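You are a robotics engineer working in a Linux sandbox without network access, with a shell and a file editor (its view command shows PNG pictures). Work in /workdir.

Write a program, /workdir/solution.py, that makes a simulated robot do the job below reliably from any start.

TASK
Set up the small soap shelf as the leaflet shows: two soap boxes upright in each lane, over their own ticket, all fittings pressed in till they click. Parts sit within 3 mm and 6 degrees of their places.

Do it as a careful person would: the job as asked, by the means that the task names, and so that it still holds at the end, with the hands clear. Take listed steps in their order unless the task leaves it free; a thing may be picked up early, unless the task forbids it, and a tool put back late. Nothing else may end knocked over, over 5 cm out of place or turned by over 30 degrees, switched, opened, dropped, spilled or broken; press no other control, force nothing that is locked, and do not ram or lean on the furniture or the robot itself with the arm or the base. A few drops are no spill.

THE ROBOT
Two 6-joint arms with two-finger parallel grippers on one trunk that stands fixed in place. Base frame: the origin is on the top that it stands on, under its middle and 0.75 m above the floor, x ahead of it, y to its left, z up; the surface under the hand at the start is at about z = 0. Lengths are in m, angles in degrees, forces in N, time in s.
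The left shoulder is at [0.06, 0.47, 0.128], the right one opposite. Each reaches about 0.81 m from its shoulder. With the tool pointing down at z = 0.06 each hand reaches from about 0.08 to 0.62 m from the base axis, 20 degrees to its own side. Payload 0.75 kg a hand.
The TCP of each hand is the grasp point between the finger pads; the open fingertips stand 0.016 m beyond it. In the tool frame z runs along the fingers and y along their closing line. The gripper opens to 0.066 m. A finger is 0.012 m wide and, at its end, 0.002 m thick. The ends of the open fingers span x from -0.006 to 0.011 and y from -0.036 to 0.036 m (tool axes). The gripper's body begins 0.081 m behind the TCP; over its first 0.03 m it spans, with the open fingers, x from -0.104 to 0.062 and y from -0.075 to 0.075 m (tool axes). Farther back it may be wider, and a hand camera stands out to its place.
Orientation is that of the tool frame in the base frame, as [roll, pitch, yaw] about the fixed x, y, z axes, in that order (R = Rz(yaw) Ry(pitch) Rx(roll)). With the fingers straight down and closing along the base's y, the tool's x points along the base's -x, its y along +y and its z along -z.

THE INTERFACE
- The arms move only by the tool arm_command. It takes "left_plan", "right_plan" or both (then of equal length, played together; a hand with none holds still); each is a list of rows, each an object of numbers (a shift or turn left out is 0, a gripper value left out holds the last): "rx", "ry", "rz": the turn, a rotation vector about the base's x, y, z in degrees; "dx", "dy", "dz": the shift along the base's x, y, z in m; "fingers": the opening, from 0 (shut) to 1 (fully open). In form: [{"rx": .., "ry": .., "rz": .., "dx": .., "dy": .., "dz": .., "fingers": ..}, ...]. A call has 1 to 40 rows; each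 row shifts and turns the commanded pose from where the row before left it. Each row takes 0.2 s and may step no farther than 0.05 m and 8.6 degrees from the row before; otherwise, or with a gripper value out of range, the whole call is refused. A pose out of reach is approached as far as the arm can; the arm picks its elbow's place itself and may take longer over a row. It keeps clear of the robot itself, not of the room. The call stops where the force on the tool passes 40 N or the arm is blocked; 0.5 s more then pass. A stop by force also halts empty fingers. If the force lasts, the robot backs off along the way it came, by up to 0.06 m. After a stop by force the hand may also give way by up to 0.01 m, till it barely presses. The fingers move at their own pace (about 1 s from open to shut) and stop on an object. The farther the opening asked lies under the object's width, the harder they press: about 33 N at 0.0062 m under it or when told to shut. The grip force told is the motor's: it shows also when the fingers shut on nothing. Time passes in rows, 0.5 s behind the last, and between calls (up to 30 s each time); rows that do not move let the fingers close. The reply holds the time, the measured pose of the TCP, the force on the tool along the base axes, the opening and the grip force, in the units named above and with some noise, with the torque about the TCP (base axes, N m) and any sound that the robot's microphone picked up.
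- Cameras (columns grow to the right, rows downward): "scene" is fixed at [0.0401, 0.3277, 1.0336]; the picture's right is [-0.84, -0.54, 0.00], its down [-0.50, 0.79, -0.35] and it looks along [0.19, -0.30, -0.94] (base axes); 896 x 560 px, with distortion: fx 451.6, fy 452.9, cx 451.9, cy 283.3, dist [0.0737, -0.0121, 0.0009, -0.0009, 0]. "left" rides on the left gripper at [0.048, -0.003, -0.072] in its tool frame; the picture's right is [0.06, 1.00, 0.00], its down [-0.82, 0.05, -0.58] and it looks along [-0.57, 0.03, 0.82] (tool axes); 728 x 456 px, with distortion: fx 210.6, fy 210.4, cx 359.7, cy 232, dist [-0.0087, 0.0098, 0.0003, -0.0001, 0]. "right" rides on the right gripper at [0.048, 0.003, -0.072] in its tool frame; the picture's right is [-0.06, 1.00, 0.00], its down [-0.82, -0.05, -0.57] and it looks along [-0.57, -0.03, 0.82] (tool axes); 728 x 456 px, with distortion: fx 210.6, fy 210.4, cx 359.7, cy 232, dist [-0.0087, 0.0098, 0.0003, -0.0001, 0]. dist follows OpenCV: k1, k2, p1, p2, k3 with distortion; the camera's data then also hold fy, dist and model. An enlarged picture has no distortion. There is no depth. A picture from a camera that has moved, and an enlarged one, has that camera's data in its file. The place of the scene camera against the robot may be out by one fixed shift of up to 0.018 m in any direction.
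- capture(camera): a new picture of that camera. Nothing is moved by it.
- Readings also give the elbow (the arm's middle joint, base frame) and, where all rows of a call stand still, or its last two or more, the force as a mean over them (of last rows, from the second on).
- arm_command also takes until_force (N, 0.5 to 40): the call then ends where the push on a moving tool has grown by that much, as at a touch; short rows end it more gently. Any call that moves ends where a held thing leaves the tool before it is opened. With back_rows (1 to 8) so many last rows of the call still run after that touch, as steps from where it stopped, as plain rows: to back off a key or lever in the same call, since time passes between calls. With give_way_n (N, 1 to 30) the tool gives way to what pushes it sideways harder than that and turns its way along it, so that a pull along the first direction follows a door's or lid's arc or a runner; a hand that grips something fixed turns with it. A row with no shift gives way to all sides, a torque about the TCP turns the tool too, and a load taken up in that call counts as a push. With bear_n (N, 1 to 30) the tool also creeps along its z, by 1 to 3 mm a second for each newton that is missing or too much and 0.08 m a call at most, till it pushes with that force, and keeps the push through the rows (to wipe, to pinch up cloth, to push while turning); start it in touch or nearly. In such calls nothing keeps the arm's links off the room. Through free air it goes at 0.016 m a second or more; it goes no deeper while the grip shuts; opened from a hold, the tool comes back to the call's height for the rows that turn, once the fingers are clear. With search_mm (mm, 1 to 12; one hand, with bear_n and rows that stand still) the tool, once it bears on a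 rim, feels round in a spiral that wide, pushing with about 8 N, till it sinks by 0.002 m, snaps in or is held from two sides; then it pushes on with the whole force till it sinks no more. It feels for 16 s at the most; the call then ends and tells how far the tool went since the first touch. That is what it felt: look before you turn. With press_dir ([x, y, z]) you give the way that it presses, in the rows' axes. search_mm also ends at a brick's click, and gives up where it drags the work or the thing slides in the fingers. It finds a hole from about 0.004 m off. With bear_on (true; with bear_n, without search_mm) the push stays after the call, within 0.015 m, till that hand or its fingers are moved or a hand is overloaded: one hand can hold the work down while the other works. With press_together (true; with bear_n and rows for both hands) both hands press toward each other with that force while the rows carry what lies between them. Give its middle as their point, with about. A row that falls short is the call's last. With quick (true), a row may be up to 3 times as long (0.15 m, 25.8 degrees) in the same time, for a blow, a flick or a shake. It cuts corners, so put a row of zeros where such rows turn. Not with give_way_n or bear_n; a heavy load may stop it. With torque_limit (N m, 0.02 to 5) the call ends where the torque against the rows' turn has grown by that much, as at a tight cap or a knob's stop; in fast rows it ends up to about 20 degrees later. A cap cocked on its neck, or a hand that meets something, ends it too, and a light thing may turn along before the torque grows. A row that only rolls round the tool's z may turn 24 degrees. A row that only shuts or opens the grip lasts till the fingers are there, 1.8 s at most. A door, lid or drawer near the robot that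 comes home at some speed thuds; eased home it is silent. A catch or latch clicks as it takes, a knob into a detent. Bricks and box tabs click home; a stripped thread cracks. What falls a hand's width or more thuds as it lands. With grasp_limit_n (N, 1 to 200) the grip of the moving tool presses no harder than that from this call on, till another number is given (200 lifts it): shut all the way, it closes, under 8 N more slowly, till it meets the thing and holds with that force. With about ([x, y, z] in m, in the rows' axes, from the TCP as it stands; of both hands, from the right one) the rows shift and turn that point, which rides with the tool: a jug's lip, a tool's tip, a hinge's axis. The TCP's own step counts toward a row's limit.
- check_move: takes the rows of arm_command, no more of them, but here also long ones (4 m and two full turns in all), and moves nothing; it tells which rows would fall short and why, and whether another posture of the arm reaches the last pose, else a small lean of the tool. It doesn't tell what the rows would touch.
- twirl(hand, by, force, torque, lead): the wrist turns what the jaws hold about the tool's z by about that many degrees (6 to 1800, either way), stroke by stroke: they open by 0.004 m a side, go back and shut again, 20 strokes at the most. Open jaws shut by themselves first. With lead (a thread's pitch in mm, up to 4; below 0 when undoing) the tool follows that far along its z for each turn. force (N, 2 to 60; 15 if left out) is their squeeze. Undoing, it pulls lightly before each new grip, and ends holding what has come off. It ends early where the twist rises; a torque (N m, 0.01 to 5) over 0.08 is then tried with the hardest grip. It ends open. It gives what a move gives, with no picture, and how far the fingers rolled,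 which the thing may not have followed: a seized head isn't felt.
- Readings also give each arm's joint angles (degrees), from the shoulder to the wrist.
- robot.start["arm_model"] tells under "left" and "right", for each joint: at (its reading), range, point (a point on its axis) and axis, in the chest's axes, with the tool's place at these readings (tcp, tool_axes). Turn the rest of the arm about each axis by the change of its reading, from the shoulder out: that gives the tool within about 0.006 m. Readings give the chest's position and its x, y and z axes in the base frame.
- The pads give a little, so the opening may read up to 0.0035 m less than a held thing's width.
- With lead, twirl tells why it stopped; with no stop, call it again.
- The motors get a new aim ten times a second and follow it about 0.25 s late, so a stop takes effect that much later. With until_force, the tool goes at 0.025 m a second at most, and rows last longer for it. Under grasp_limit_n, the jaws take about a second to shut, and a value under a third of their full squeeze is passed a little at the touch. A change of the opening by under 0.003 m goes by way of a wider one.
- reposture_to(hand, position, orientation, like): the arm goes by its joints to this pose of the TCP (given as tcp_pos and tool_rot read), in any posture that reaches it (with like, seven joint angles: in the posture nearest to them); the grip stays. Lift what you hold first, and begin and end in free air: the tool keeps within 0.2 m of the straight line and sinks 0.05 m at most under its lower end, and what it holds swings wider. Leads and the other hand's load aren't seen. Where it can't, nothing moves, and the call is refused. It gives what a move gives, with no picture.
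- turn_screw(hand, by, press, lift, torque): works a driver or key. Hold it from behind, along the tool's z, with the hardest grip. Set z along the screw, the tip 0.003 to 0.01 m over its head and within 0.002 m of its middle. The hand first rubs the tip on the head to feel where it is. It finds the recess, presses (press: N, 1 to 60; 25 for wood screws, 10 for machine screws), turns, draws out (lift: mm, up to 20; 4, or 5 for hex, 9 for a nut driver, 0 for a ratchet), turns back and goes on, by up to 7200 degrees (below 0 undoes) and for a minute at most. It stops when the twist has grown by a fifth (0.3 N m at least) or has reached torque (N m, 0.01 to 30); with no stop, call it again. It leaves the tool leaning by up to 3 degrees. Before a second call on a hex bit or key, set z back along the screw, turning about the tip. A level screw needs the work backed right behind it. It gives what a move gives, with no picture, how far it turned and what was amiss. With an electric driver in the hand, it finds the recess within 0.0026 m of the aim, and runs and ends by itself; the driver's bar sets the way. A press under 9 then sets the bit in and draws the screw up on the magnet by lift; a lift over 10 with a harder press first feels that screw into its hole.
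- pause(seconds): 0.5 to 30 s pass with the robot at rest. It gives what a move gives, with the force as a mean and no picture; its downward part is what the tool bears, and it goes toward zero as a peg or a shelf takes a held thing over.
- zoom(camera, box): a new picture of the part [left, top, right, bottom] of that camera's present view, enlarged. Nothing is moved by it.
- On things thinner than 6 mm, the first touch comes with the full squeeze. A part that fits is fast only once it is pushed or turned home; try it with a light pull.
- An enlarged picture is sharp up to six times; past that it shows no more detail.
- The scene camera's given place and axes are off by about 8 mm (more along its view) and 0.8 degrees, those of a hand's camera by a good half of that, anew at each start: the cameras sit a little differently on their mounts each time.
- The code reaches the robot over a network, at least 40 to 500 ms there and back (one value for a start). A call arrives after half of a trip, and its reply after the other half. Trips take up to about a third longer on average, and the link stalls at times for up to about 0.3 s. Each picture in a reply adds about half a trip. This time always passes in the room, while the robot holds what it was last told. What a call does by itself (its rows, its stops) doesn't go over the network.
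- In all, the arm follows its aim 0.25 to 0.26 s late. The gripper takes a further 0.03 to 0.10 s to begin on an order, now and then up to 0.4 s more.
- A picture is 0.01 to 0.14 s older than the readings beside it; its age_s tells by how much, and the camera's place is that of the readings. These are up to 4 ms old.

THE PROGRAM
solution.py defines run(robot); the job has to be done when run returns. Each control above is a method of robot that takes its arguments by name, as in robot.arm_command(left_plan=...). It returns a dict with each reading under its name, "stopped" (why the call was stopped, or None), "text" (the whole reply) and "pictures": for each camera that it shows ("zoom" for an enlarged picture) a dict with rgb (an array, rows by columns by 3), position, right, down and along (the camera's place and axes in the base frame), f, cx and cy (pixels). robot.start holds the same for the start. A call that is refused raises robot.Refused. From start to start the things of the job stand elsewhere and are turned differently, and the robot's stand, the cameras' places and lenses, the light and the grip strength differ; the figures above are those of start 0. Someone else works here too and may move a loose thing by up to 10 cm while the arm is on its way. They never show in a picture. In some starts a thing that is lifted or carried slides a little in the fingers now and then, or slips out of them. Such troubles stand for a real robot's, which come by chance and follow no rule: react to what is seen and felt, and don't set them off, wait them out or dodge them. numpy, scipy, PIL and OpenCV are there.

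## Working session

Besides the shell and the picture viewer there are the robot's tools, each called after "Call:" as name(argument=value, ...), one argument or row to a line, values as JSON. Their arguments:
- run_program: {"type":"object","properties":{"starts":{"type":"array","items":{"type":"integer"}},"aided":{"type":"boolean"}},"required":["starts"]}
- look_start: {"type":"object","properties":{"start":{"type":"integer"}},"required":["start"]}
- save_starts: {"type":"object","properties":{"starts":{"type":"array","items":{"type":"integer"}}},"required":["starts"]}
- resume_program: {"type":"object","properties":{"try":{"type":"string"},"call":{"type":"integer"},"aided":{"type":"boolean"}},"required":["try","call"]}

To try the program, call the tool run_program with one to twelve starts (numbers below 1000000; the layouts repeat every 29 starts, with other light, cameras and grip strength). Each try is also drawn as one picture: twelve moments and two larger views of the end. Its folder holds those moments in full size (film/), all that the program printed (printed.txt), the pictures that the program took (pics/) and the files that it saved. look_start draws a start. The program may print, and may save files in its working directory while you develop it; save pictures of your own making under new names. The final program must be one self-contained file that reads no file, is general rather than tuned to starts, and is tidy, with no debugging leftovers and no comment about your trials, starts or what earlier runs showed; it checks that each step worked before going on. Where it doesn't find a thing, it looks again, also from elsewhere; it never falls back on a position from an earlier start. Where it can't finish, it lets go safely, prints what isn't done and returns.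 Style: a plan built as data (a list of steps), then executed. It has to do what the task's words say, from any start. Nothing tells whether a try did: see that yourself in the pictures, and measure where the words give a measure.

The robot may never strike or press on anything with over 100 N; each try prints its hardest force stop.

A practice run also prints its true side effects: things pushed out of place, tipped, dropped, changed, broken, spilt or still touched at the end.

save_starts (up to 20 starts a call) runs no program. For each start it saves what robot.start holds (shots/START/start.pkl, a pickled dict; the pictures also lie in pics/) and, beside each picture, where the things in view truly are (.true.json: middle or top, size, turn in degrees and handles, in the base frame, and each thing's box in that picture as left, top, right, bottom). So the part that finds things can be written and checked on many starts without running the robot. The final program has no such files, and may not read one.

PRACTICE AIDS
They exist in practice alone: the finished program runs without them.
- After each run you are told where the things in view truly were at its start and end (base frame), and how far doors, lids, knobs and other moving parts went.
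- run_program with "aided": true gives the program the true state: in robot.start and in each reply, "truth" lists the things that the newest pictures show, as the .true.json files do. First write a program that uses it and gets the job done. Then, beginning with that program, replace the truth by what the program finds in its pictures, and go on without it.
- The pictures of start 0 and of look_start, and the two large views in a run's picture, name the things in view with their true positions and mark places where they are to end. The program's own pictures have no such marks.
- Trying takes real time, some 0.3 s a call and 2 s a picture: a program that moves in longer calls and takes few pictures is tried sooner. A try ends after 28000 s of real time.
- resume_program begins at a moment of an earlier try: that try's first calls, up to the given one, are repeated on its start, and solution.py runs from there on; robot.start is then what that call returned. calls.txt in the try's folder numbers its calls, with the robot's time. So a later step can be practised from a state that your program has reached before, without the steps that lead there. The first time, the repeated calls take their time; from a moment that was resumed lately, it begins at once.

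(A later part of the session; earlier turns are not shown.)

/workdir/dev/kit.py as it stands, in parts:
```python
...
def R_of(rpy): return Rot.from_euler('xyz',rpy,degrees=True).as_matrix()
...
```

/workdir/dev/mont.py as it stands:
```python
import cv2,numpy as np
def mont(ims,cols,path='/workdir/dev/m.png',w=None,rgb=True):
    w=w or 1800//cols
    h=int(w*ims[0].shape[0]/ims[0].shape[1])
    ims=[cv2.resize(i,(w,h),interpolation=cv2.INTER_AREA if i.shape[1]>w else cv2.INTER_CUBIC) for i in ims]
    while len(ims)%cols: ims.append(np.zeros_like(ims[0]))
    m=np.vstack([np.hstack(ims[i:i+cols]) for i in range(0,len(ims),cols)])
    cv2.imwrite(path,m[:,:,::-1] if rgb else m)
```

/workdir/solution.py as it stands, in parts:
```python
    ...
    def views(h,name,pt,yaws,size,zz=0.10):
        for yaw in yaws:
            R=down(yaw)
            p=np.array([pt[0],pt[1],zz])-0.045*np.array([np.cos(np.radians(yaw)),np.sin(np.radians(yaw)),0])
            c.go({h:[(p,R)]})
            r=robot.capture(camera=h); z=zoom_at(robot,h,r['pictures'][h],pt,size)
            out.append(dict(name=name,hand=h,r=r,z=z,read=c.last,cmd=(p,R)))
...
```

View /workdir/dev/m.png

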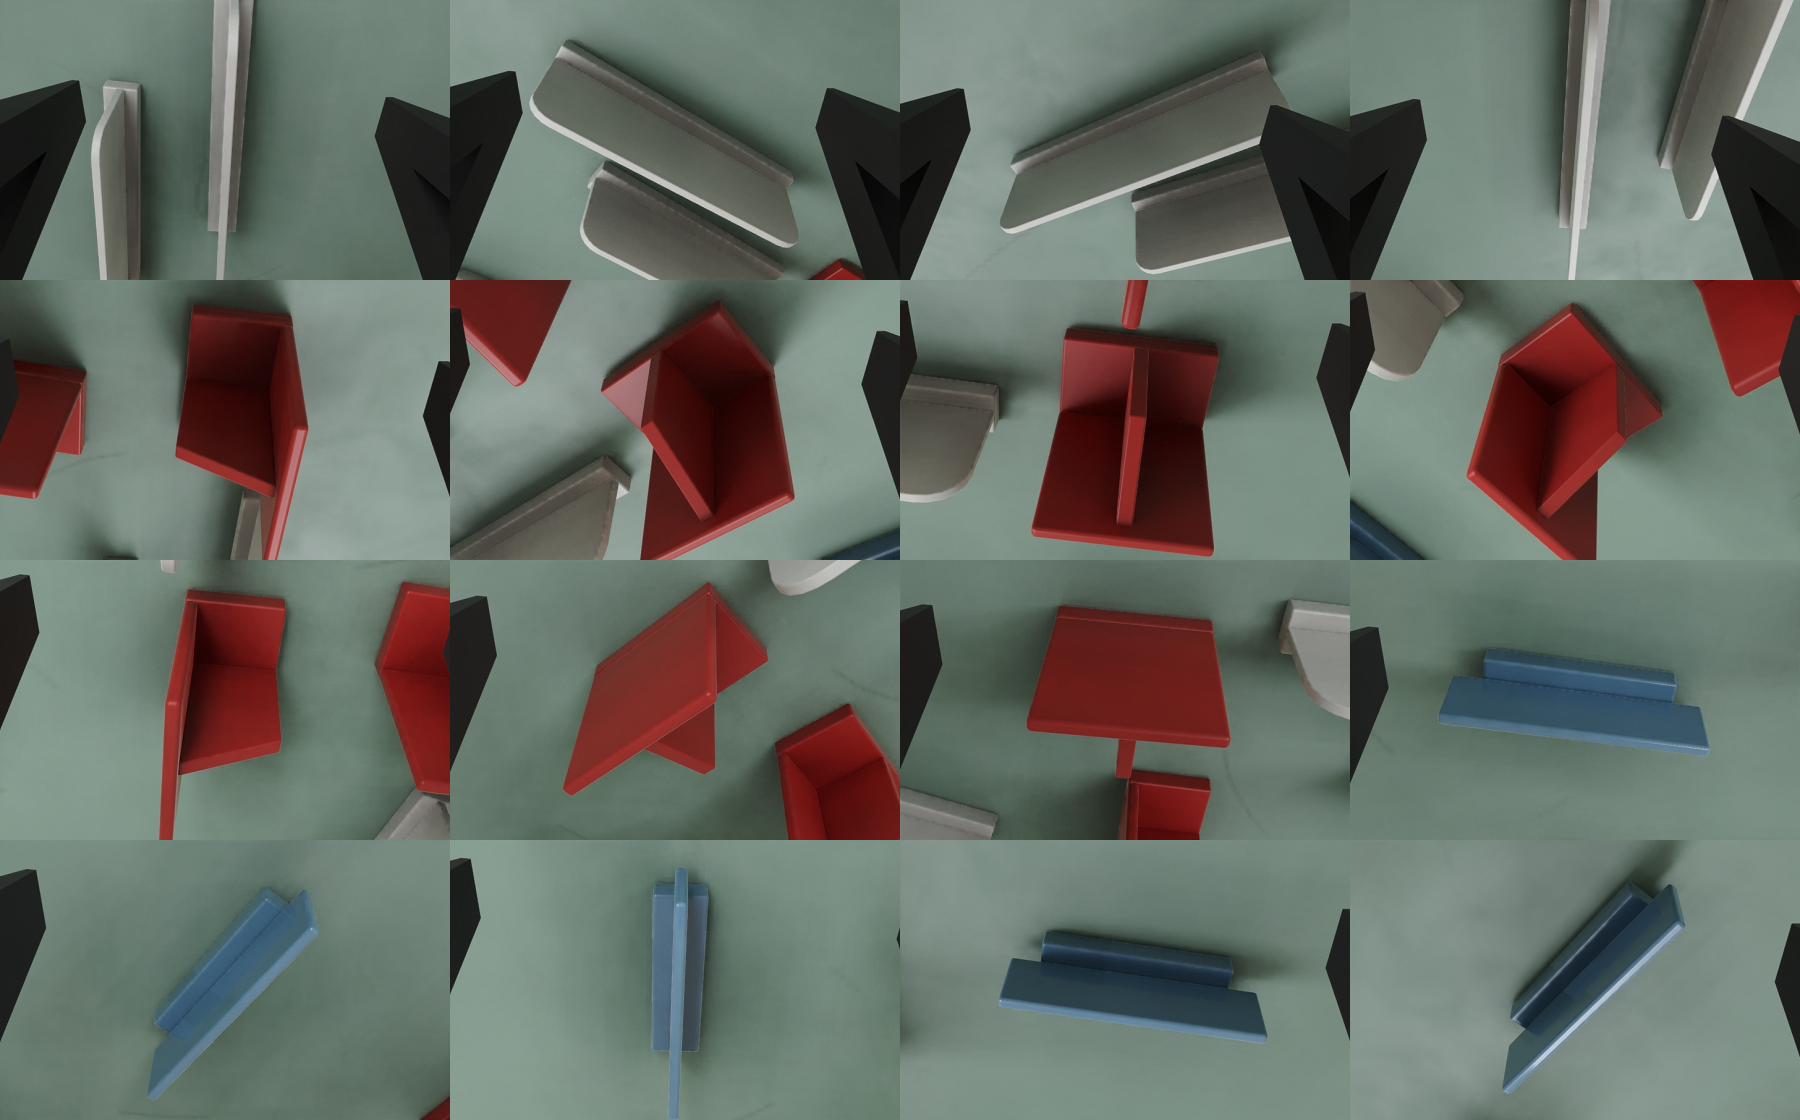

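View /workdir/dev/m2.png

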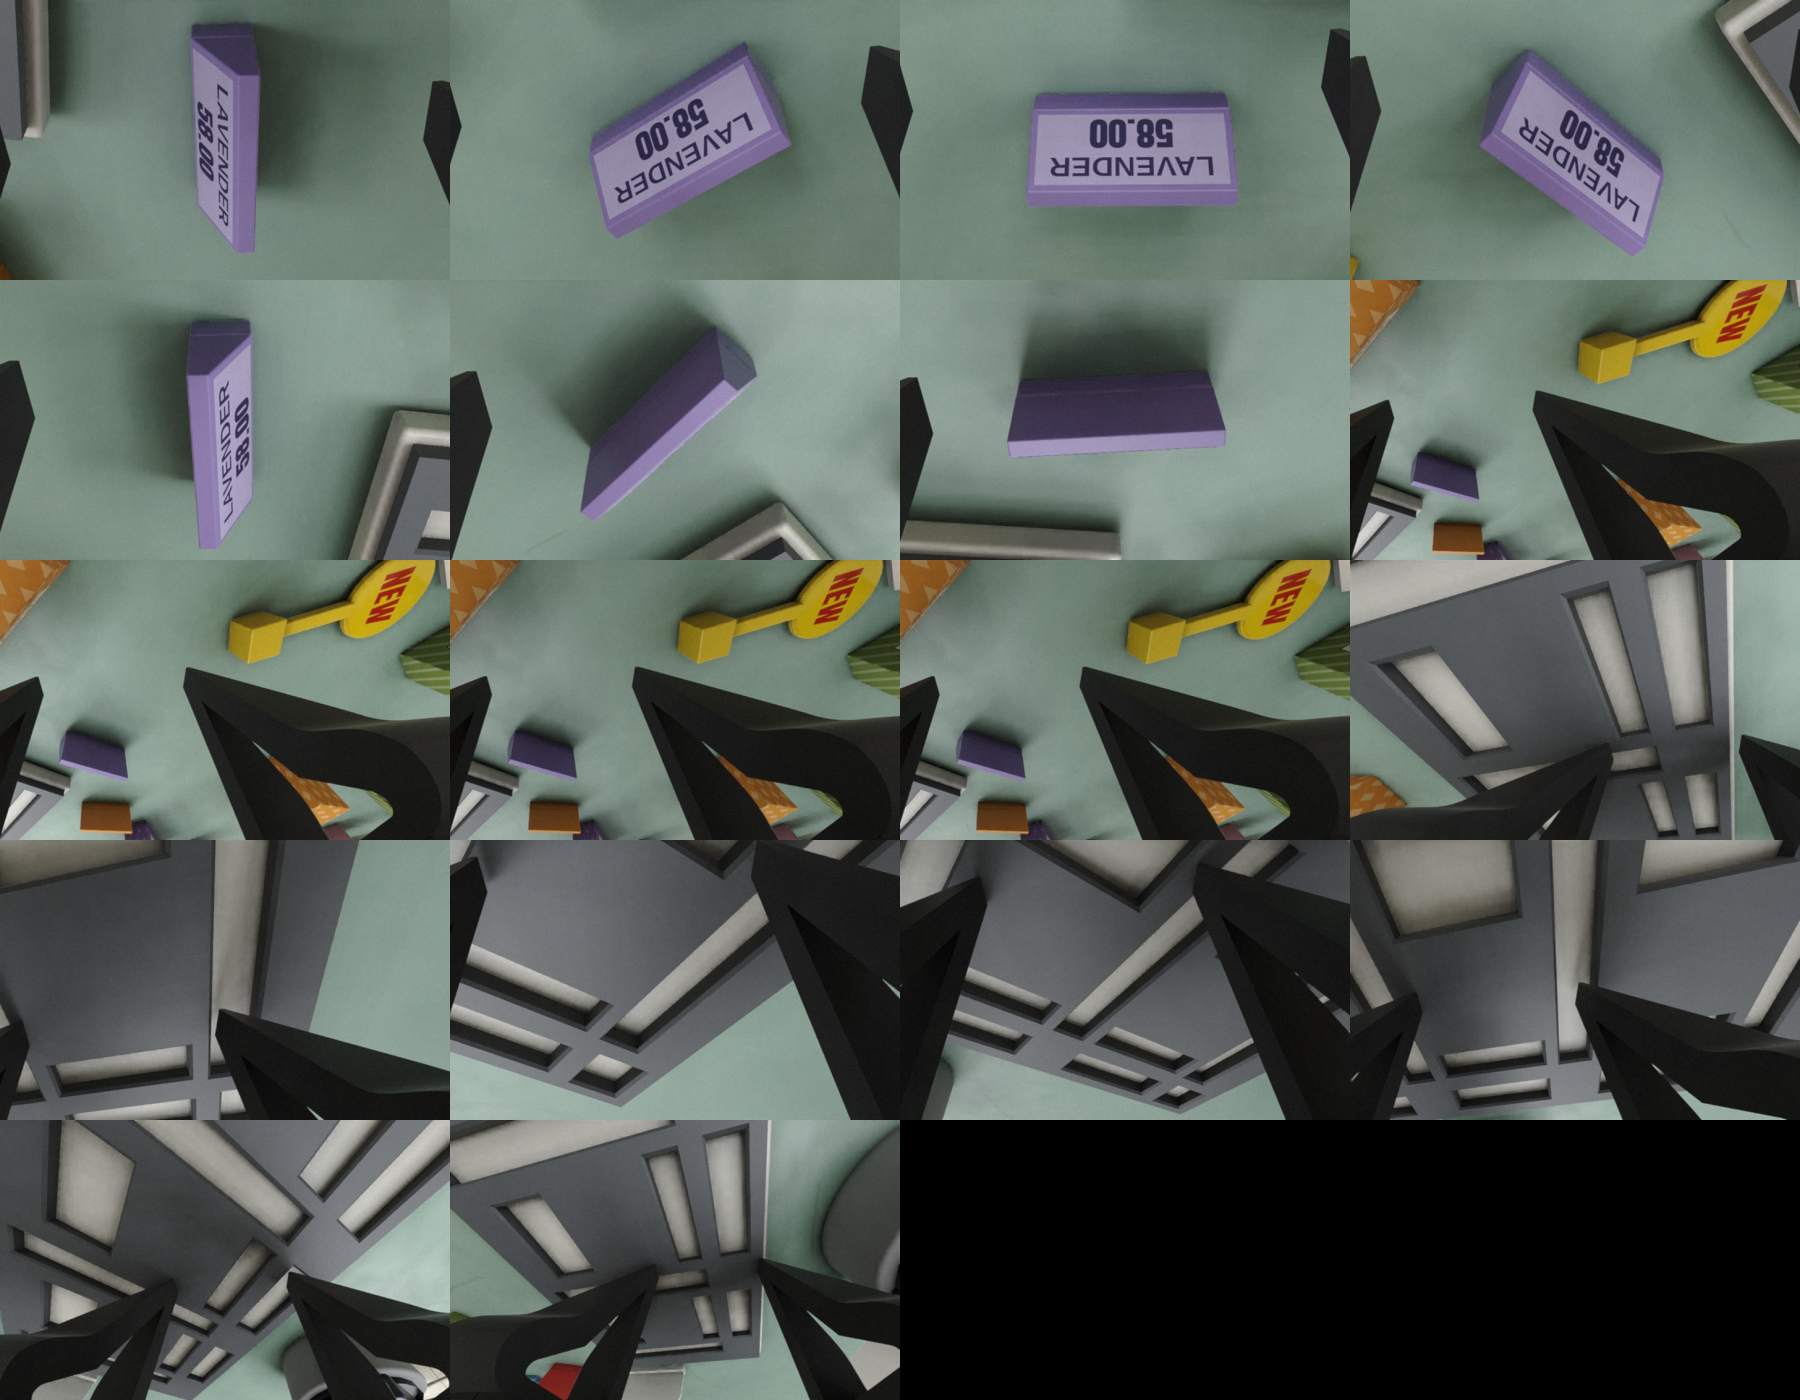

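```bash
cd /workdir/dev; python3 -c "
import pickle,numpy as np
from kit import *
o=pickle.load(open('../runs/006_start7/views.pkl','rb'))
for x in o:
    h=x['hand'];r=x['read']
    e=(np.array(r[h+'_tcp_pos'])-x['cmd'][0])*1000
    a=Rot.from_matrix(R_of(r[h+'_tool_rot'])@x['cmd'][1].T).as_rotvec(degrees=True)
    print(x['name'],e.round(1),a.round(1),r[h+'_joint angles'],r[h+'_force'],r['stopped'])
print(o[23]['read']['text'][-400:])
print(o[28]['read']['text'][-400:])
"
```

```text
divider [ 0.3 -0.7  6.4] [-0.3  0.3 -0.1] [29.1, -18.0, 0.0, 134.9, 0.4, 63.3, 28.7] [3.6, -2.4, 0.4] None
divider [-4.8  2.1  5.3] [-0.9  1.2 -0.1] [17.2, -17.5, 0.0, 134.7, 1.4, 63.7, -43.6] [-4.0, 0.5, -1.1] None
divider [-5.6  0.8  5.6] [-0.1  2.   0.3] [15.1, -8.7, 0.0, 126.2, 0.7, 64.4, -105.0] [-5.2, 0.7, -1.3] None
divider [-6.3  3.6  5.3] [1.4 1.5 0.4] [21.5, -2.9, 0.0, 119.8, -0.8, 65.0, -157.8] [-3.5, 1.3, -0.4] None
stop [-6.3  2.5  2.8] [1.5 1.6 0.1] [19.8, 22.7, 0.0, 84.6, -0.9, 74.6, -160.0] [-5.7, 1.3, -1.6] None
stop [-2.6  0.5 -7.1] [ 0.9  3.3 -0.5] [16.1, 21.0, 0.0, 89.5, 0.0, 73.0, -119.5] [6.4, -2.6, 0.1] None
stop [-2.   0.3 -4.8] [-0.2  3.1 -0.5] [15.1, 14.6, 0.0, 98.7, 1.0, 69.7, -75.8] [5.5, -2.1, -0.3] None
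stop [-1.9  2.  -3. ] [-0.7  2.1 -0.4] [17.9, 9.2, 0.0, 106.1, 1.4, 66.6, -28.1] [5.9, -2.4, -0.2] None
stop [-2.   2.1 -2.4] [-0.3  1.  -0.1] [23.5, 8.4, 0.0, 107.1, 0.8, 65.4, 23.0] [5.1, -2.4, 0.3] None
stop [-4.6  3.5  3.9] [ 0.2 -0.5 -0.3] [27.5, 11.0, 0.0, 102.0, -0.4, 66.6, 72.4] [-5.1, 3.8, -0.9] None
stop [-4.9  1.6  4. ] [ 1.  -0.3 -0.4] [27.6, 17.5, 0.0, 92.5, -1.0, 70.2, 117.5] [-6.3, 2.3, -2.5] None
fence [-4.7  4.3  2.5] [ 1.1 -0.2  0.1] [38.4, 28.7, 0.0, 75.8, -1.0, 76.0, 128.7] [-4.8, 3.9, -2.0] None
fence [-2.1  1.7 -7.7] [0.8 0.6 0.2] [39.0, 21.9, 0.0, 89.0, -0.3, 70.1, 69.3] [6.0, -5.2, -0.3] None
fence [-3.3  0.9 -6.9] [ 0.4  0.9 -0. ] [36.6, 18.0, 0.0, 94.9, 0.2, 68.0, 30.5] [4.7, -3.9, 0.6] None
fence [-5.5  1.5  2.9] [-0.2  1.8  0.1] [28.5, 20.1, 0.0, 89.7, 1.1, 71.7, -61.8] [-5.0, 3.0, -0.3] None
fence [-4.   3.4  2.6] [1.1 2.3 0.4] [28.8, 29.4, 0.0, 74.6, 0.1, 78.4, -120.9] [-7.2, 3.3, -1.5] None
ticket [-2.1 -6.2  3.2] [-1.5 -0.3  0.2] [55.7, 20.8, 0.0, 87.5, -1.1, 72.6, 130.7] [-3.3, -5.6, -0.3] None
ticket [-0.  -3.3 -6.4] [-1.2 -0.1 -0.2] [56.8, 15.0, 0.0, 98.5, -0.8, 67.6, 77.3] [2.1, 3.6, -0.5] None
ticket [-2.3 -2.1 -5.6] [-0.8  0.6  0. ] [54.7, 11.0, 0.0, 104.1, 0.1, 66.0, 39.6] [1.9, 5.1, -0.4] None
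ticket [-2.4 -0.9 -4.4] [-0.4  1.5 -0.2] [49.4, 9.7, 0.0, 105.7, 1.0, 66.0, -10.8] [1.5, 1.9, -1.9] None
ticket [-4.1 -2.1  3.8] [-0.1  1.5  0.1] [45.2, 11.9, 0.0, 100.7, 1.0, 68.5, -60.3] [-3.0, -4.5, -0.2] None
ticket [-3.8 -3.3  3.2] [-1.   1.7 -0.1] [44.7, 18.3, 0.0, 91.4, 0.5, 72.1, -105.4] [-4.2, -3.6, -1.0] None
ticket [-2.2 -3.2  3.1] [-1.7  1.  -0.7] [47.6, 23.6, 0.0, 83.1, -0.4, 75.2, -146.6] [-3.3, -4.0, -0.2] None
flag [ 13.   51.1 -88.8] [  -1.6   -1.9 -137.2] [48.1, 34.8, 0.0, 70.6, -0.8, 76.3, -174.5] [-4.1, -4.8, -1.1] None
flag [  0.8  84.1 -89.9] [  0.6   3.  178.5] [48.2, 35.2, 0.0, 70.1, -1.0, 76.4, -175.1] [-2.6, -2.9, 0.4] None
flag [-31.6  97.9 -89.8] [ -0.7   2.5 133.7] [48.4, 35.2, 0.0, 70.1, -1.2, 76.3, -175.1] [-2.1, -3.3, -1.2] None
flag [-63.9  85.7 -89.9] [-1.6  1.8 89. ] [48.6, 35.2, 0.0, 70.1, -1.4, 76.3, -175.2] [-2.1, -2.8, 1.2] None
base [ -6.9  73.3 -54.3] [ 0.  -1.3 86.6] [81.1, 19.9, 0.0, 101.1, -0.9, 58.1, -5.1] [1.8, -4.3, 7.6] stopped in row 6 (right hand): the force on the tool passed its limit at 40 N (the readings are from after the stop); the commanded pose is now the measured one
base [-13.2  79.9 -53. ] [ 2.5  1.7 87.1] [72.9, 15.8, 0.0, 107.2, 3.1, 57.2, -106.0] [-2.7, 4.0, 7.2] None
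base [ -9.5  73.4 -50.5] [ 0.5  3.1 86.2] [68.9, 19.5, 0.0, 100.9, 1.8, 61.8, -153.2] [-2.5, -4.1, -0.2] None
base [ -7.   70.9 -52.5] [ 0.5  3.  86.6] [71.9, 32.3, 0.0, 79.7, 1.8, 70.1, -150.3] [-2.1, -4.6, -0.9] None
base [ -4.   78.4 -53. ] [ 2.   1.4 86.7] [74.8, 28.6, 0.0, 86.2, 2.4, 65.3, -102.9] [3.6, 8.5, 4.5] None
base [ -2.4  73.1 -53.3] [ 1.4  0.1 86.8] [79.1, 28.4, 0.0, 86.7, 1.1, 64.2, -53.2] [1.4, -0.6, 0.2] None
base [ -6.1  73.2 -52.7] [ 0.3 -1.4 86.8] [82.4, 33.3, 0.0, 78.1, -0.7, 67.6, -4.2] [-0.9, -4.6, 1.1] None
[179.1, 1.7, 42.8]
right_force: [-4.1, -4.8, -1.1]
right_moment: [0.04, -0.01, 0.01]
right_gripper_width: 0.066
right_grip_force: 0.0
right_joint angles: [48.1, 34.8, 0.0, 70.6, -0.8, 76.3, -174.5]
right_elbow: [0.207, -0.3059, 0.3401]
right joints allow a turn about the tool's z of: [350.0, 0.0]
chest position: [0.0, -0.0001, 0.1279]
chest axes: [[1.0, 0.0, 0.0], [0.0, 1.0, 0.0], [0.0, 0.0, 1.0]]
, 4.0, 7.2]
right_moment: [0.52, 0.13, 0.14]
right_gripper_width: 0.066
right_grip_force: 0.2
right_joint angles: [72.9, 15.8, 0.0, 107.2, 3.1, 57.2, -106.0]
right_elbow: [0.1009, -0.3369, 0.4001]
right joints allow a turn about the tool's z of: [280.0, -70.0]
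chest position: [0.0, -0.0001, 0.1279]
chest axes: [[1.0, 0.0, 0.0], [0.0, 1.0, 0.0], [0.0, 0.0, 1.0]]
stops so far: 1, the hardest at 40 N
```

```bash
cd /workdir/dev; cat > kin.py <<'E'
import numpy as np
from scipy.spatial.transform import Rotation as Rot
def rx(a): c,s=np.cos(a),np.sin(a); return np.array([[1,0,0],[0,c,-s],[0,s,c]])
def ry(a): c,s=np.cos(a),np.sin(a); return np.array([[c,0,s],[0,1,0],[-s,0,c]])
def rz(a): c,s=np.cos(a),np.sin(a); return np.array([[c,-s,0],[s,c,0],[0,0,1]])
SG={'left':-1,'right':1}
UP=np.array([0.05955,0,0.3]); FORE=0.3; HAND=0.1997
TOOL=np.array([[0,0,1.],[0,1,0],[-1,0,0]])
def fk(h,q):
    s=SG[h]; q=np.asarray(q)
    R=rz(s*q[0])@ry(q[1]); p=np.array([0.06,-0.47*s,0.128])+R@UP
    R=R@ry(q[2]-np.pi/2); p=p+R[:,0]*FORE
    R=R@rx(s*q[3])@ry(q[4])@rx(s*q[5])
    return p+R[:,0]*HAND,R@TOOL
def ik(h,p,R,ref=None):
    s=SG[h]; W=R@TOOL.T
    w=p-W[:,0]*HAND-np.array([0.06,-0.47*s,0.128])
    a=np.arctan2(w[1],w[0]); r=np.hypot(w[0],w[1]); L=np.linalg.norm(UP); D=np.hypot(r,w[2])
    c1=(L*L+D*D-FORE**2)/(2*L*D); c2=(L*L+FORE**2-D*D)/(2*L*FORE)
    if abs(c1)>1: return None
    off=np.arctan2(UP[0],UP[2])
    q2=np.arctan2(r,w[2])-np.arccos(c1)-off; q3=np.pi-np.arccos(c2)+off
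    M=(rz(a)@ry(q2+q3-np.pi/2)).T@W
    q5=np.arccos(np.clip(M[0,0],-1,1)); q4=np.arctan2(M[1,0],-M[2,0]); q6=np.arctan2(M[0,1],M[0,2])
    return np.array([s*a,q2,q3,s*q4,q5,s*q6])
def qread(r,h): return np.radians(np.array(r[h+'_joint angles'])[[0,1,3,4,5,6]])
def pose(r,h): return np.array(r[h+'_tcp_pos']),Rot.from_euler('xyz',r[h+'_tool_rot'],degrees=True).as_matrix()
E
python3 -c "
import pickle,numpy as np
from kin import *
np.set_printoptions(precision=2,suppress=True,linewidth=200)
o=pickle.load(open('../runs/006_start7/views.pkl','rb'))
pq=None
for x in o[:23]:
    h=x['hand'];r=x['read']
    q=qread(r,h); p,R=fk(h,q); pm,Rm=pose(r,h)
    qc=ik(h,*x['cmd']); qm=ik(h,pm,Rm); q2=ik(h,*pose(x['z'],h)) if h+'_tcp_pos' in x['z'] else qm
    print((p-pm)*1000,Rot.from_matrix(R@Rm.T).as_rotvec(degrees=True),'lag',np.degrees(qm-qc),'mv',np.degrees(qc-pq).round(0) if pq is not None else '')
    pq=qc
print(x['z'].keys(),x['r'].keys())
"
```

```text
[-0.26  0.38 -0.11] [ 0.08  0.05 -0.12] lag [-0.24 -0.47 -0.97  0.46  1.56 -0.54] mv 
[ 0.   -0.38 -0.04] [-0.02  0.02 -0.07] lag [-1.2  -0.99 -0.26  1.38  2.13 -1.92] mv [-11.   1.  -1.   0.  -0. -71.]
[ 0.08 -0.04 -0.15] [-0.   -0.02 -0.07] lag [-0.32 -0.34 -0.83  0.7   3.09 -0.35] mv [ -3.   8.  -8.   0.  -0. -63.]
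[ 0.21 -0.11  0.02] [-0.02 -0.01 -0.03] lag [ 0.28 -0.56 -0.45 -0.82  2.93  1.02] mv [  6.   6.  -7.   0.   1. -54.]
[ 0.21 -0.26  0.2 ] [-0.04 -0.11 -0.13] lag [ 0.35 -0.11 -0.35 -0.9   2.48  0.68] mv [ -2.  25. -35.   0.  10.  -2.]
[-0.22 -0.08 -0.56] [ 0.02  0.05 -0.06] lag [ 0.03  2.17 -1.87  0.01  3.15 -0.51] mv [-3. -4.  6.  0. -2. 42.]
[-0.26 -0.23  0.04] [ 0.05  0.04 -0.02] lag [-0.45  1.8  -1.58  1.04  2.74 -1.34] mv [-1. -6.  9.  0. -3. 44.]
[-0.28 -0.21 -0.13] [ 0.05  0.07 -0.04] lag [-0.9   0.91 -0.6   1.43  1.5  -1.87] mv [ 3. -5.  6.  0. -2. 48.]
[-0.35 -0.11 -0.33] [-0.01  0.11 -0.06] lag [-0.53  0.21  0.22  0.74  0.37 -0.94] mv [ 5. -0.  0.  0. -0. 50.]
[-0.2  -0.15  0.32] [-0.07 -0.03  0.04] lag [ 0.06 -1.47  1.3  -0.45 -0.17 -0.06] mv [ 3.  4. -6.  0.  2. 48.]
[-0.09 -0.09 -0.07] [-0.07  0.05 -0.04] lag [ 0.59 -1.05  0.8  -1.09  0.44  0.55] mv [-0.  6. -9.  0.  3. 45.]
[-0.1   0.09  0.27] [-0.03 -0.01 -0.04] lag [ 0.35 -1.04  1.27 -1.02  0.3   0.7 ] mv [ 11.  11. -17.   0.   6.  11.]
[-0.29  0.19  0.15] [ 0.03  0.01 -0.  ] lag [ 0.12  0.63  0.57 -0.28 -0.23  0.42] mv [  1.  -8.  14.   0.  -5. -59.]
[-0.05 -0.06  0.4 ] [-0.01 -0.03 -0.02] lag [ 0.08  0.5   0.66  0.22 -0.24 -0.01] mv [ -2.  -4.   6.   0.  -2. -38.]
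[-0.01  0.23  0.14] [-0.    0.01 -0.04] lag [-0.3  -0.25 -0.17  1.09  1.91 -0.56] mv [ -8.   3.  -4.   0.   2. -92.]
[ 0.11 -0.35  0.43] [-0.04 -0.12 -0.05] lag [-0.18  0.61 -1.51  0.13  3.41  0.17] mv [  0.   8. -14.   0.   5. -60.]
[-0.13  0.35  0.26] [ 0.14 -0.06  0.14] lag [ 0.25 -0.67  0.42 -1.13  1.3   0.4 ] mv [ 26.  -7.  11.   0.  -4. 251.]
[ 0.02 -0.4  -0.51] [-0.12  0.07  0.02] lag [ 0.11  0.57  0.49 -0.79 -0.1   0.62] mv [  1.  -7.  11.   0.  -4. -54.]
[ 0.17 -0.1  -0.2 ] [-0.06  0.09  0.05] lag [0.08 0.52 0.45 0.06 0.03 0.05] mv [ -2.  -4.   6.   0.  -2. -37.]
[-0.23 -0.01 -0.22] [-0.07  0.1  -0.01] lag [-0.28  0.73 -0.07  0.97  0.63 -0.48] mv [ -5.  -1.   2.   0.  -1. -50.]
[ 0.31 -0.06  0.55] [-0.02 -0.09  0.02] lag [-0.3  -0.35 -0.27  1.09  1.77 -0.81] mv [ -4.   3.  -5.   0.   1. -49.]
[0.08 0.26 0.21] [ 0.04 -0.1   0.02] lag [-0.2   0.09 -0.76  0.54  2.58 -0.29] mv [ -1.   6.  -9.   0.   3. -46.]
[-0.23 -0.02  0.17] [ 0.04 -0.02 -0.01] lag [ 0.1   0.37 -1.19 -0.42  2.76  0.9 ] mv [  3.   5.  -8.   0.   3. -42.]
dict_keys(['stopped', 'text', '4.97 times; it has an f, cx and cy of its own', 'pictures']) dict_keys(['stopped', 'text', 'taken', 'pictures'])
```

```bash
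cd /workdir/dev; python3 - <<'E'
import json,cv2,numpy as np
J=json.load(open('../runs/003_start3/pics/008_zoom.json')); im=cv2.imread('../runs/003_start3/pics/008_zoom.png')
P={k:np.array(v) for k,v in J.items()}
# base frame: u along -y (right), v along +x (back)
s=5000
U,V=np.meshgrid((np.arange(1800)-900)/s,(500-np.arange(1000))/s)
def rect(z,du=0,dv=0):
    X=np.stack([0.378+V+dv,0.05-U-du,np.full_like(U,z)],-1)-P['position']
    d=X@P['along']
    return cv2.remap(im,(P['cx']+P['f']*(X@P['right'])/d).astype('f4'),(P['cy']+P['f']*(X@P['down'])/d).astype('f4'),cv2.INTER_CUBIC)
r=rect(0.013)
g=r.min(2); m=(g>100).astype('u1')
n,l,st,ce=cv2.connectedComponentsWithStats(m)
for i in range(1,n):
    if st[i,4]>1500:
        (cx,cy),(w,h),a=cv2.minAreaRect(np.argwhere(l==i)[:,::-1].astype('f4'))
        print(round((cx-900)/5,1),round((500-cy)/5,1),round(w/5,1),round(h/5,1),round(a,1))
cv2.imwrite('m.png',np.clip(r*1.6,0,255).astype('u1'))
E
```

```text
12.9 10.8 174.2 311.0 89.9
138.4 28.2 114.4 14.4 90.0
54.4 28.1 113.8 14.4 90.0
-29.4 28.1 113.0 14.4 90.0
-113.2 26.5 110.2 14.0 90.0
96.4 58.5 44.4 26.6 0.0
12.1 58.2 26.4 43.8 90.0
-71.2 57.8 26.4 44.0 90.0
12.7 -22.2 50.2 12.8 0.0
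96.1 -21.9 12.6 51.8 90.0
-70.9 -22.5 49.8 12.6 -0.0
146.3 -50.8 20.2 18.8 0.0
96.3 -50.9 54.2 15.0 -0.0
12.0 -51.2 14.8 53.2 90.0
-71.5 -51.4 53.0 14.8 0.0
136.4 -90.6 31.3 105.4 65.2
```

View /workdir/dev/m.png

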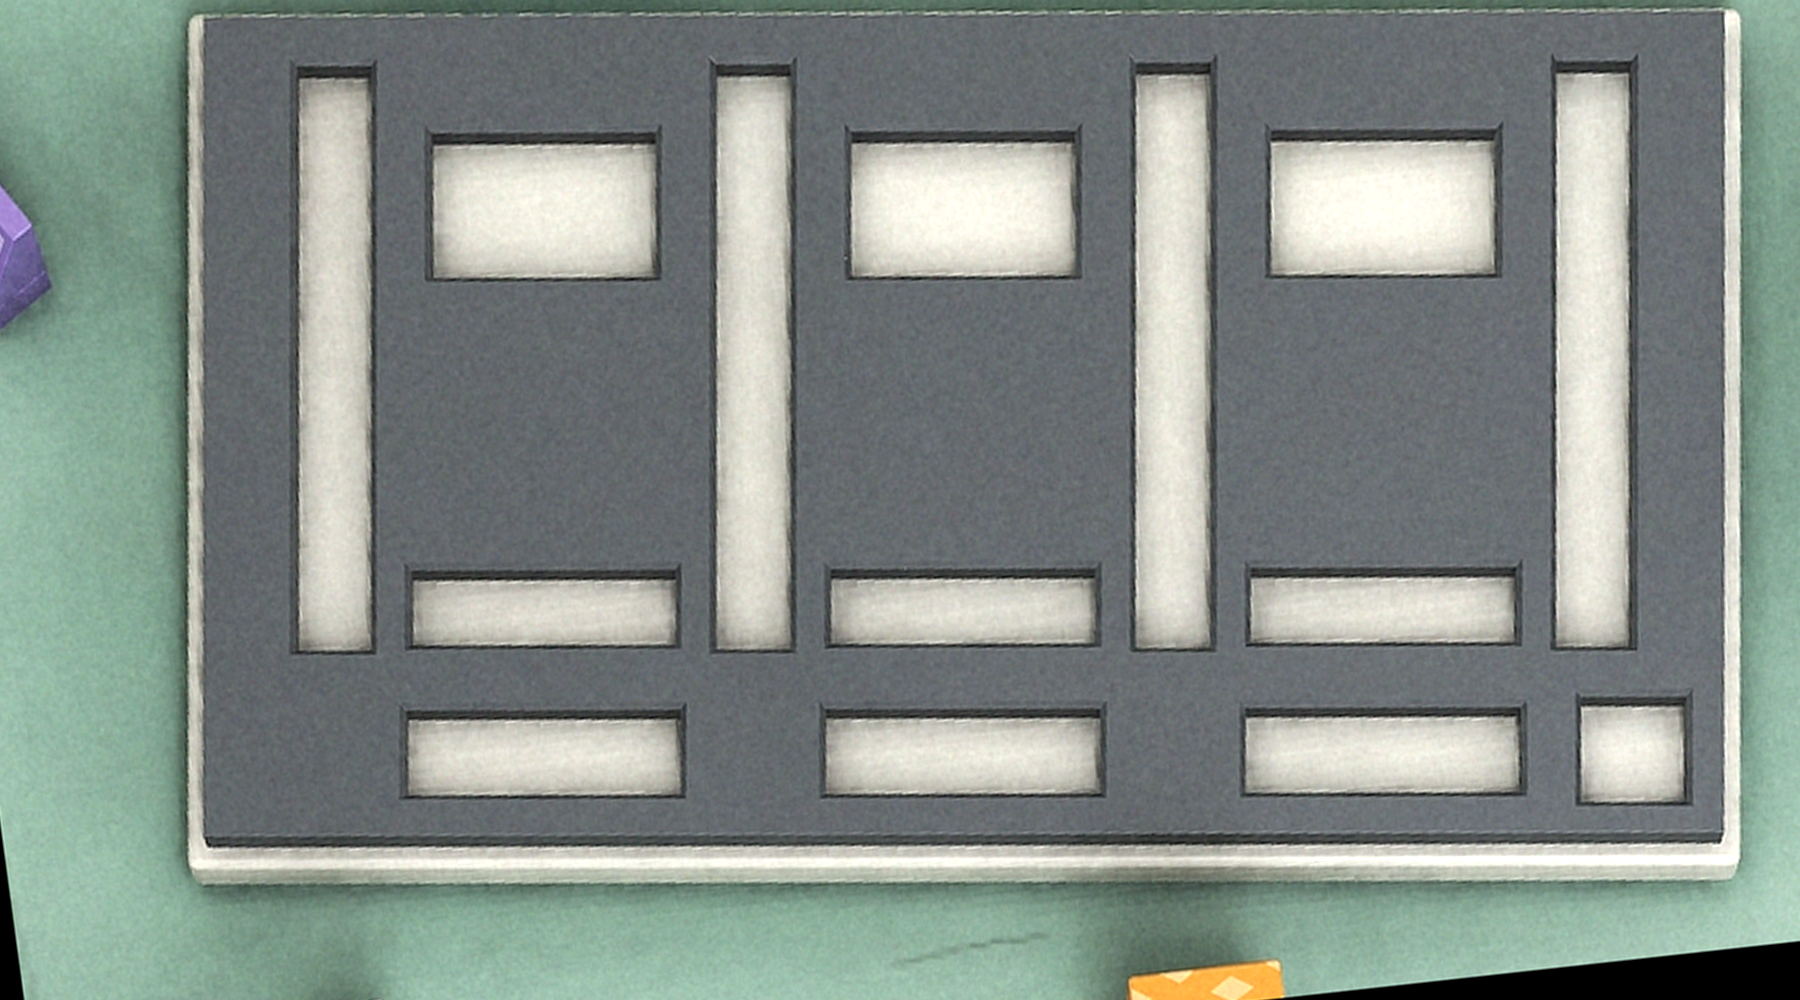

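```bash
cd /workdir/dev; python3 - <<'E'
import pickle,numpy as np,cv2
from kin import *
from mont import mont
np.set_printoptions(precision=3,suppress=True,linewidth=200)
ims=[]
for s in range(20):
    d=pickle.load(open(f'../shots/{s}/start.pkl','rb'))
    if s<6:
      for h in('left','right'):
        P=d['pictures'][h]; p,R=pose(d,h)
        print(s,h,R.T@(P['position']-p),R.T@P['along'],R.T@P['right'],P['f'],P['cx'],P['cy'],P['dist'][:2],P['rgb'].shape)
    if s>=8: ims.append(d['pictures']['scene']['rgb'])
mont(ims,3)
E
```

```text
0 left [ 0.047 -0.003 -0.073] [-0.575  0.035  0.818] [ 0.06   0.998 -0.   ] 210.6 359.7 232.0 [-0.009  0.01 ] (456, 728, 3)
0 right [ 0.048  0.003 -0.073] [-0.574 -0.034  0.818] [-0.06   0.998 -0.001] 210.6 359.7 232.0 [-0.009  0.01 ] (456, 728, 3)
1 left [ 0.048 -0.003 -0.072] [-0.576  0.034  0.817] [ 0.058  0.998 -0.001] 210.6 359.7 232.0 [-0.009  0.01 ] (456, 728, 3)
1 right [ 0.047  0.003 -0.072] [-0.576 -0.036  0.817] [-0.061  0.998  0.001] 210.6 359.7 232.0 [-0.009  0.01 ] (456, 728, 3)
2 left [ 0.048 -0.003 -0.073] [-0.573  0.036  0.819] [ 0.06   0.998 -0.002] 210.6 359.7 232.0 [-0.009  0.01 ] (456, 728, 3)
2 right [ 0.047  0.003 -0.072] [-0.574 -0.034  0.818] [-0.059  0.998 -0.001] 210.6 359.7 232.0 [-0.009  0.01 ] (456, 728, 3)
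3 left [ 0.048 -0.003 -0.072] [-0.573  0.035  0.819] [ 0.059  0.998 -0.001] 210.6 359.7 232.0 [-0.009  0.01 ] (456, 728, 3)
3 right [ 0.048  0.003 -0.072] [-0.572 -0.035  0.819] [-0.059  0.998  0.001] 210.6 359.7 232.0 [-0.009  0.01 ] (456, 728, 3)
4 left [ 0.047 -0.003 -0.072] [-0.573  0.032  0.819] [0.059 0.998 0.002] 210.6 359.7 232.0 [-0.009  0.01 ] (456, 728, 3)
4 right [ 0.048  0.003 -0.072] [-0.573 -0.037  0.819] [-0.06   0.998  0.003] 210.6 359.7 232.0 [-0.009  0.01 ] (456, 728, 3)
5 left [ 0.048 -0.003 -0.072] [-0.575  0.034  0.817] [0.06  0.998 0.001] 210.6 359.7 232.0 [-0.009  0.01 ] (456, 728, 3)
5 right [ 0.047  0.003 -0.072] [-0.575 -0.035  0.817] [-0.06   0.998  0.001] 210.6 359.7 232.0 [-0.009  0.01 ] (456, 728, 3)
```

View /workdir/dev/m.png

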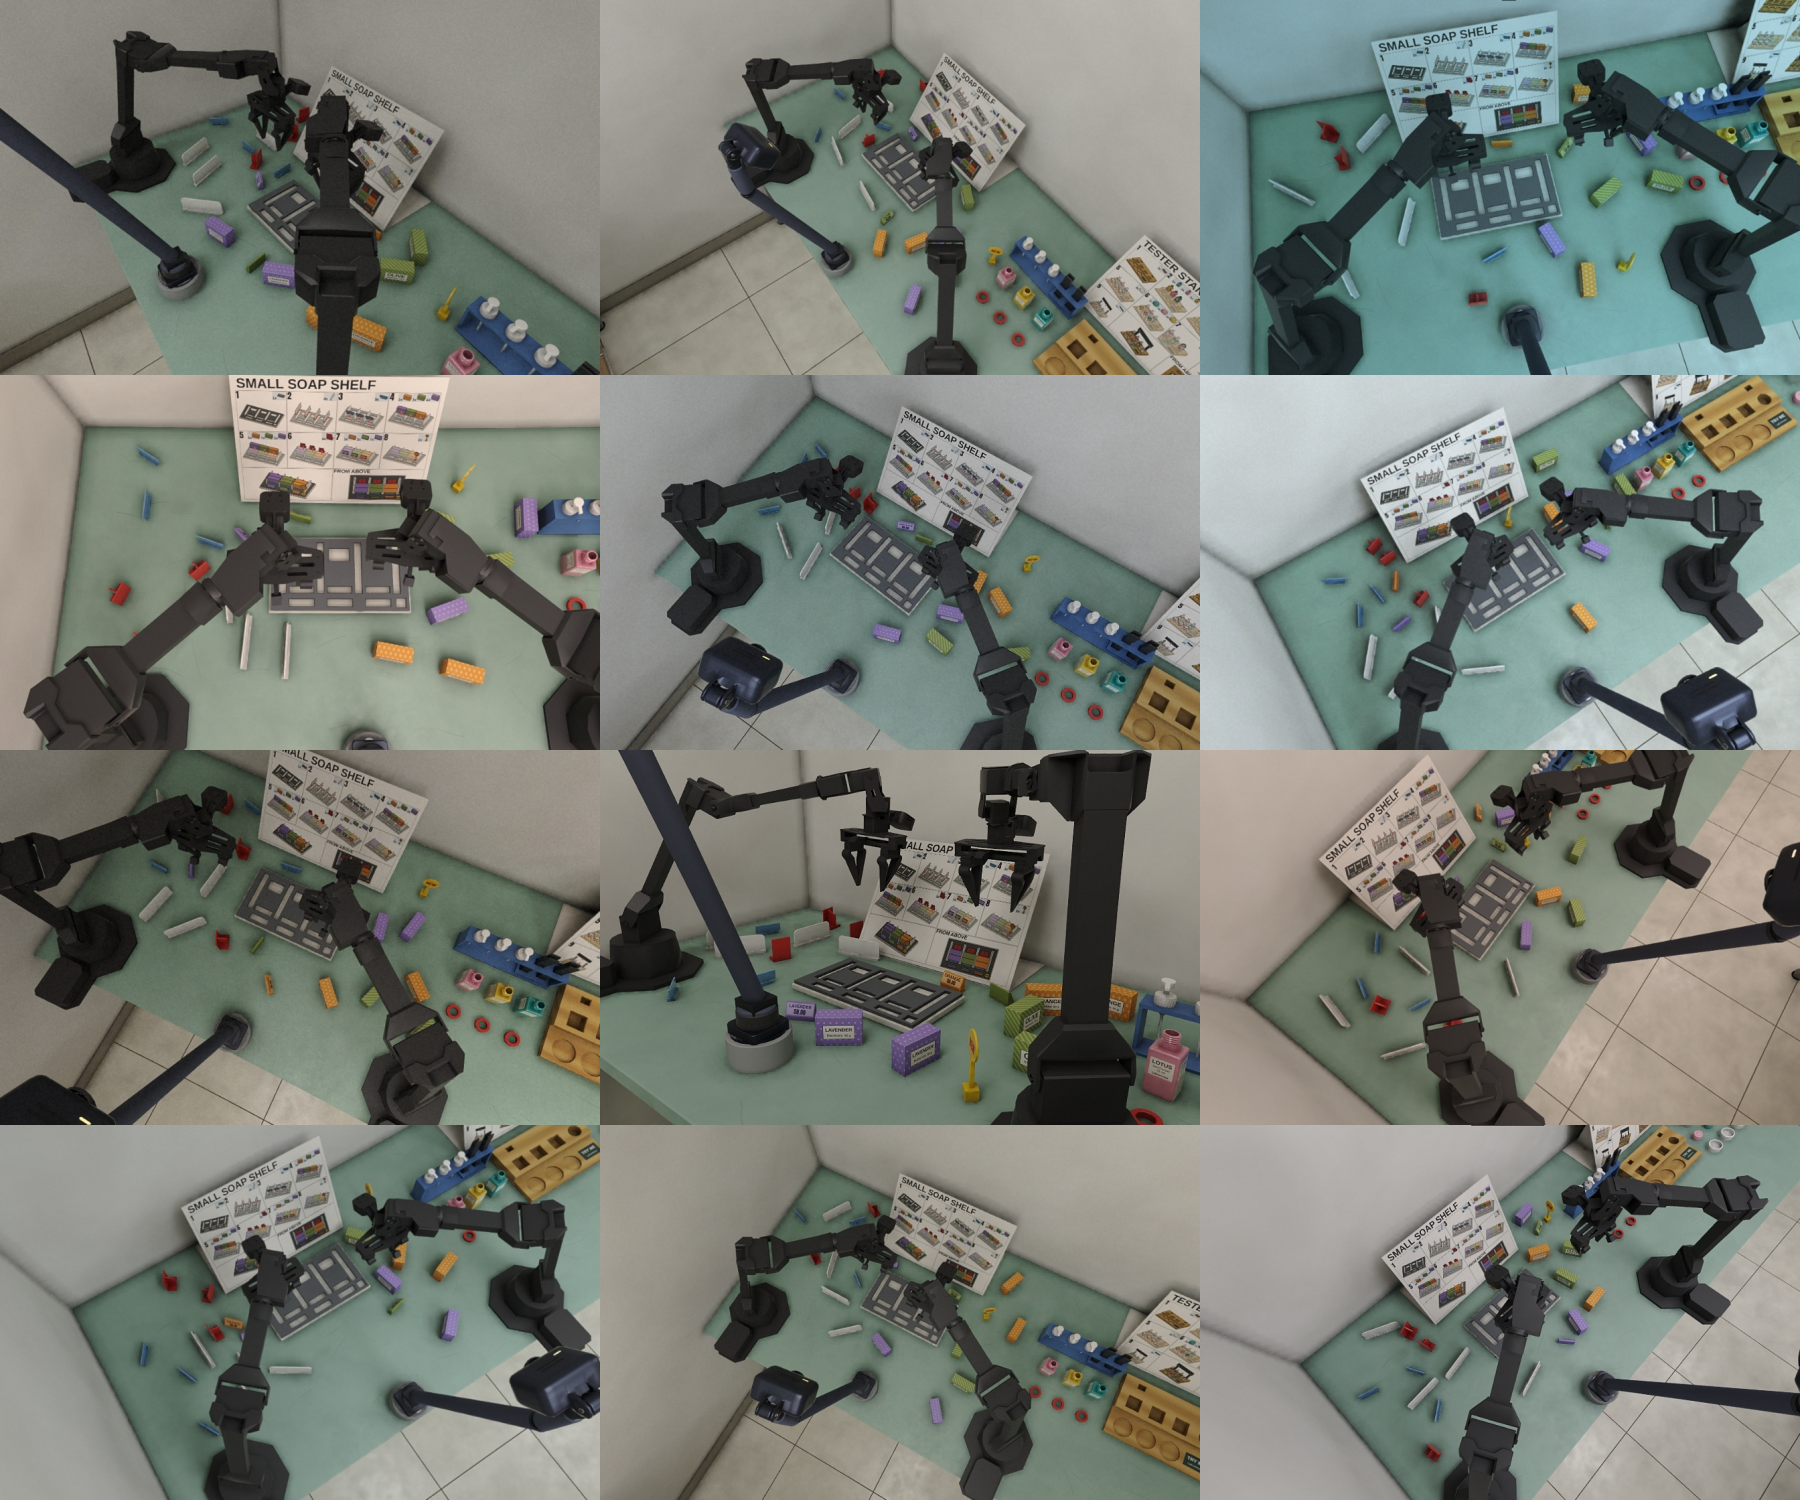

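```bash
cd /workdir; cat > dev/kit2.py <<'E'
import numpy as np, pickle
from kin import *
def down(yaw,tilt=0,roll=0): return rz(np.radians(yaw))@ry(np.radians(-tilt))@rx(np.radians(roll))@np.diag([-1.,1,-1])
class Cmd:
    def __init__(s,robot):
        s.r=robot; s.last=robot.start; s.log=[]
        s.q={h:ik(h,*pose(s.last,h)) for h in SG}
    def rows(s,h,q1,step=0.04):
        q0=s.q[h]; n=1
        while True:
            P=[fk(h,q0+(q1-q0)*i/n) for i in range(n+1)]
            D=[np.r_[b[0]-a[0],Rot.from_matrix(b[1]@a[1].T).as_rotvec(degrees=True)] for a,b in zip(P,P[1:])]
            if all(np.linalg.norm(d[:3])<step and np.linalg.norm(d[3:])<8.4 for d in D): break
            n+=1
        return [dict(zip(('dx','dy','dz','rx','ry','rz'),map(float,d))) for d in D]
    def go(s,h,p,R=None,fingers=None,tail=0,step=0.04,**kw):
        q1=ik(h,np.array(p,float),R) if R is not None else np.array(p)
        rows=s.rows(h,q1,step)+[{'dx':0.0}]*tail
        if fingers is not None: rows[0]['fingers']=fingers
        q0=s.q[h]
        for i in range(0,len(rows),40):
            s.last=s.r.arm_command(**{h+'_plan':rows[i:i+40]},**kw)
            if s.last['stopped']: break
        s.q[h]=q1
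        if s.last['stopped']:
            print(s.last['stopped']); s.q[h]=ik(h,*pose(s.last,h))
        s.log.append((h,q0,q1,s.last))
        return s.last
def lookposes(h,target,n,rng):
    out=[]
    while len(out)<n:
        R=down(rng.uniform(-180,180),rng.uniform(-25,25),rng.uniform(-15,15))
        p=np.array([rng.uniform(0.15,0.47),rng.uniform(-0.05,0.42)*-SG[h],rng.uniform(0.14,0.3)])
        q=ik(h,p,R)
        if q is None or abs(q[5])>2.9 or q[4]>2.1 or q[4]<0.4 or q[1]<-0.22 or q[2]<0.5: continue
        if (p+R@[-0.104,0,-0.1])[0]>0.53: continue
        c=R.T@(target-p)-[0.048,0,-0.072]
        z=c@[-0.574,0,0.819]; v=c@[-0.819,0,-0.574]/z; u=c[1]/z
        if z>0 and -0.8<v<-0.25 and abs(u)<0.8: out.append(q)
    return out
E
cat > solution.py <<'E'
import sys; sys.path.insert(0,'/workdir/dev')
from kit2 import *
def run(robot):
    c=Cmd(robot); out=[]; rng=np.random.default_rng(1)
    b=[t for t in robot.start['truth'] if 'base' in t['name']][0]
    for h,o in (('left','right'),('right','left')):
        c.go(o,[0.33,0.42*-SG[o],0.27],down(0))
        Q=lookposes(h,np.array(b['centre']),18,rng)
        Q.sort(key=lambda q:q[5])
        for i,q in enumerate(Q):
            c.go(h,q); out.append(dict(h=h,read=c.last,q=q,pic=robot.capture(camera=h)['pictures'][h]))
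            if i in(4,12):
                for sg in (1,-1):
                    c.go(h,q+sg*np.radians(4)); c.go(h,q)
                    out.append(dict(h=h,read=c.last,q=q,pic=robot.capture(camera=h)['pictures'][h]))
        q=Q[9]; c.go(h,q)
        for j in range(6):
            for d in (3,6,5.5,5,4.5,4,3,2,0):
                c.go(h,q+np.eye(6)[j]*np.radians(d))
            if h=='right' and j==1: break
        for k in range(3):
            r=robot.pause(seconds=3); c.log.append((h,q,q,r))
    pickle.dump((out,c.log,b,robot.start),open('cal.pkl','wb'))
E
```

```text
(no output)
```

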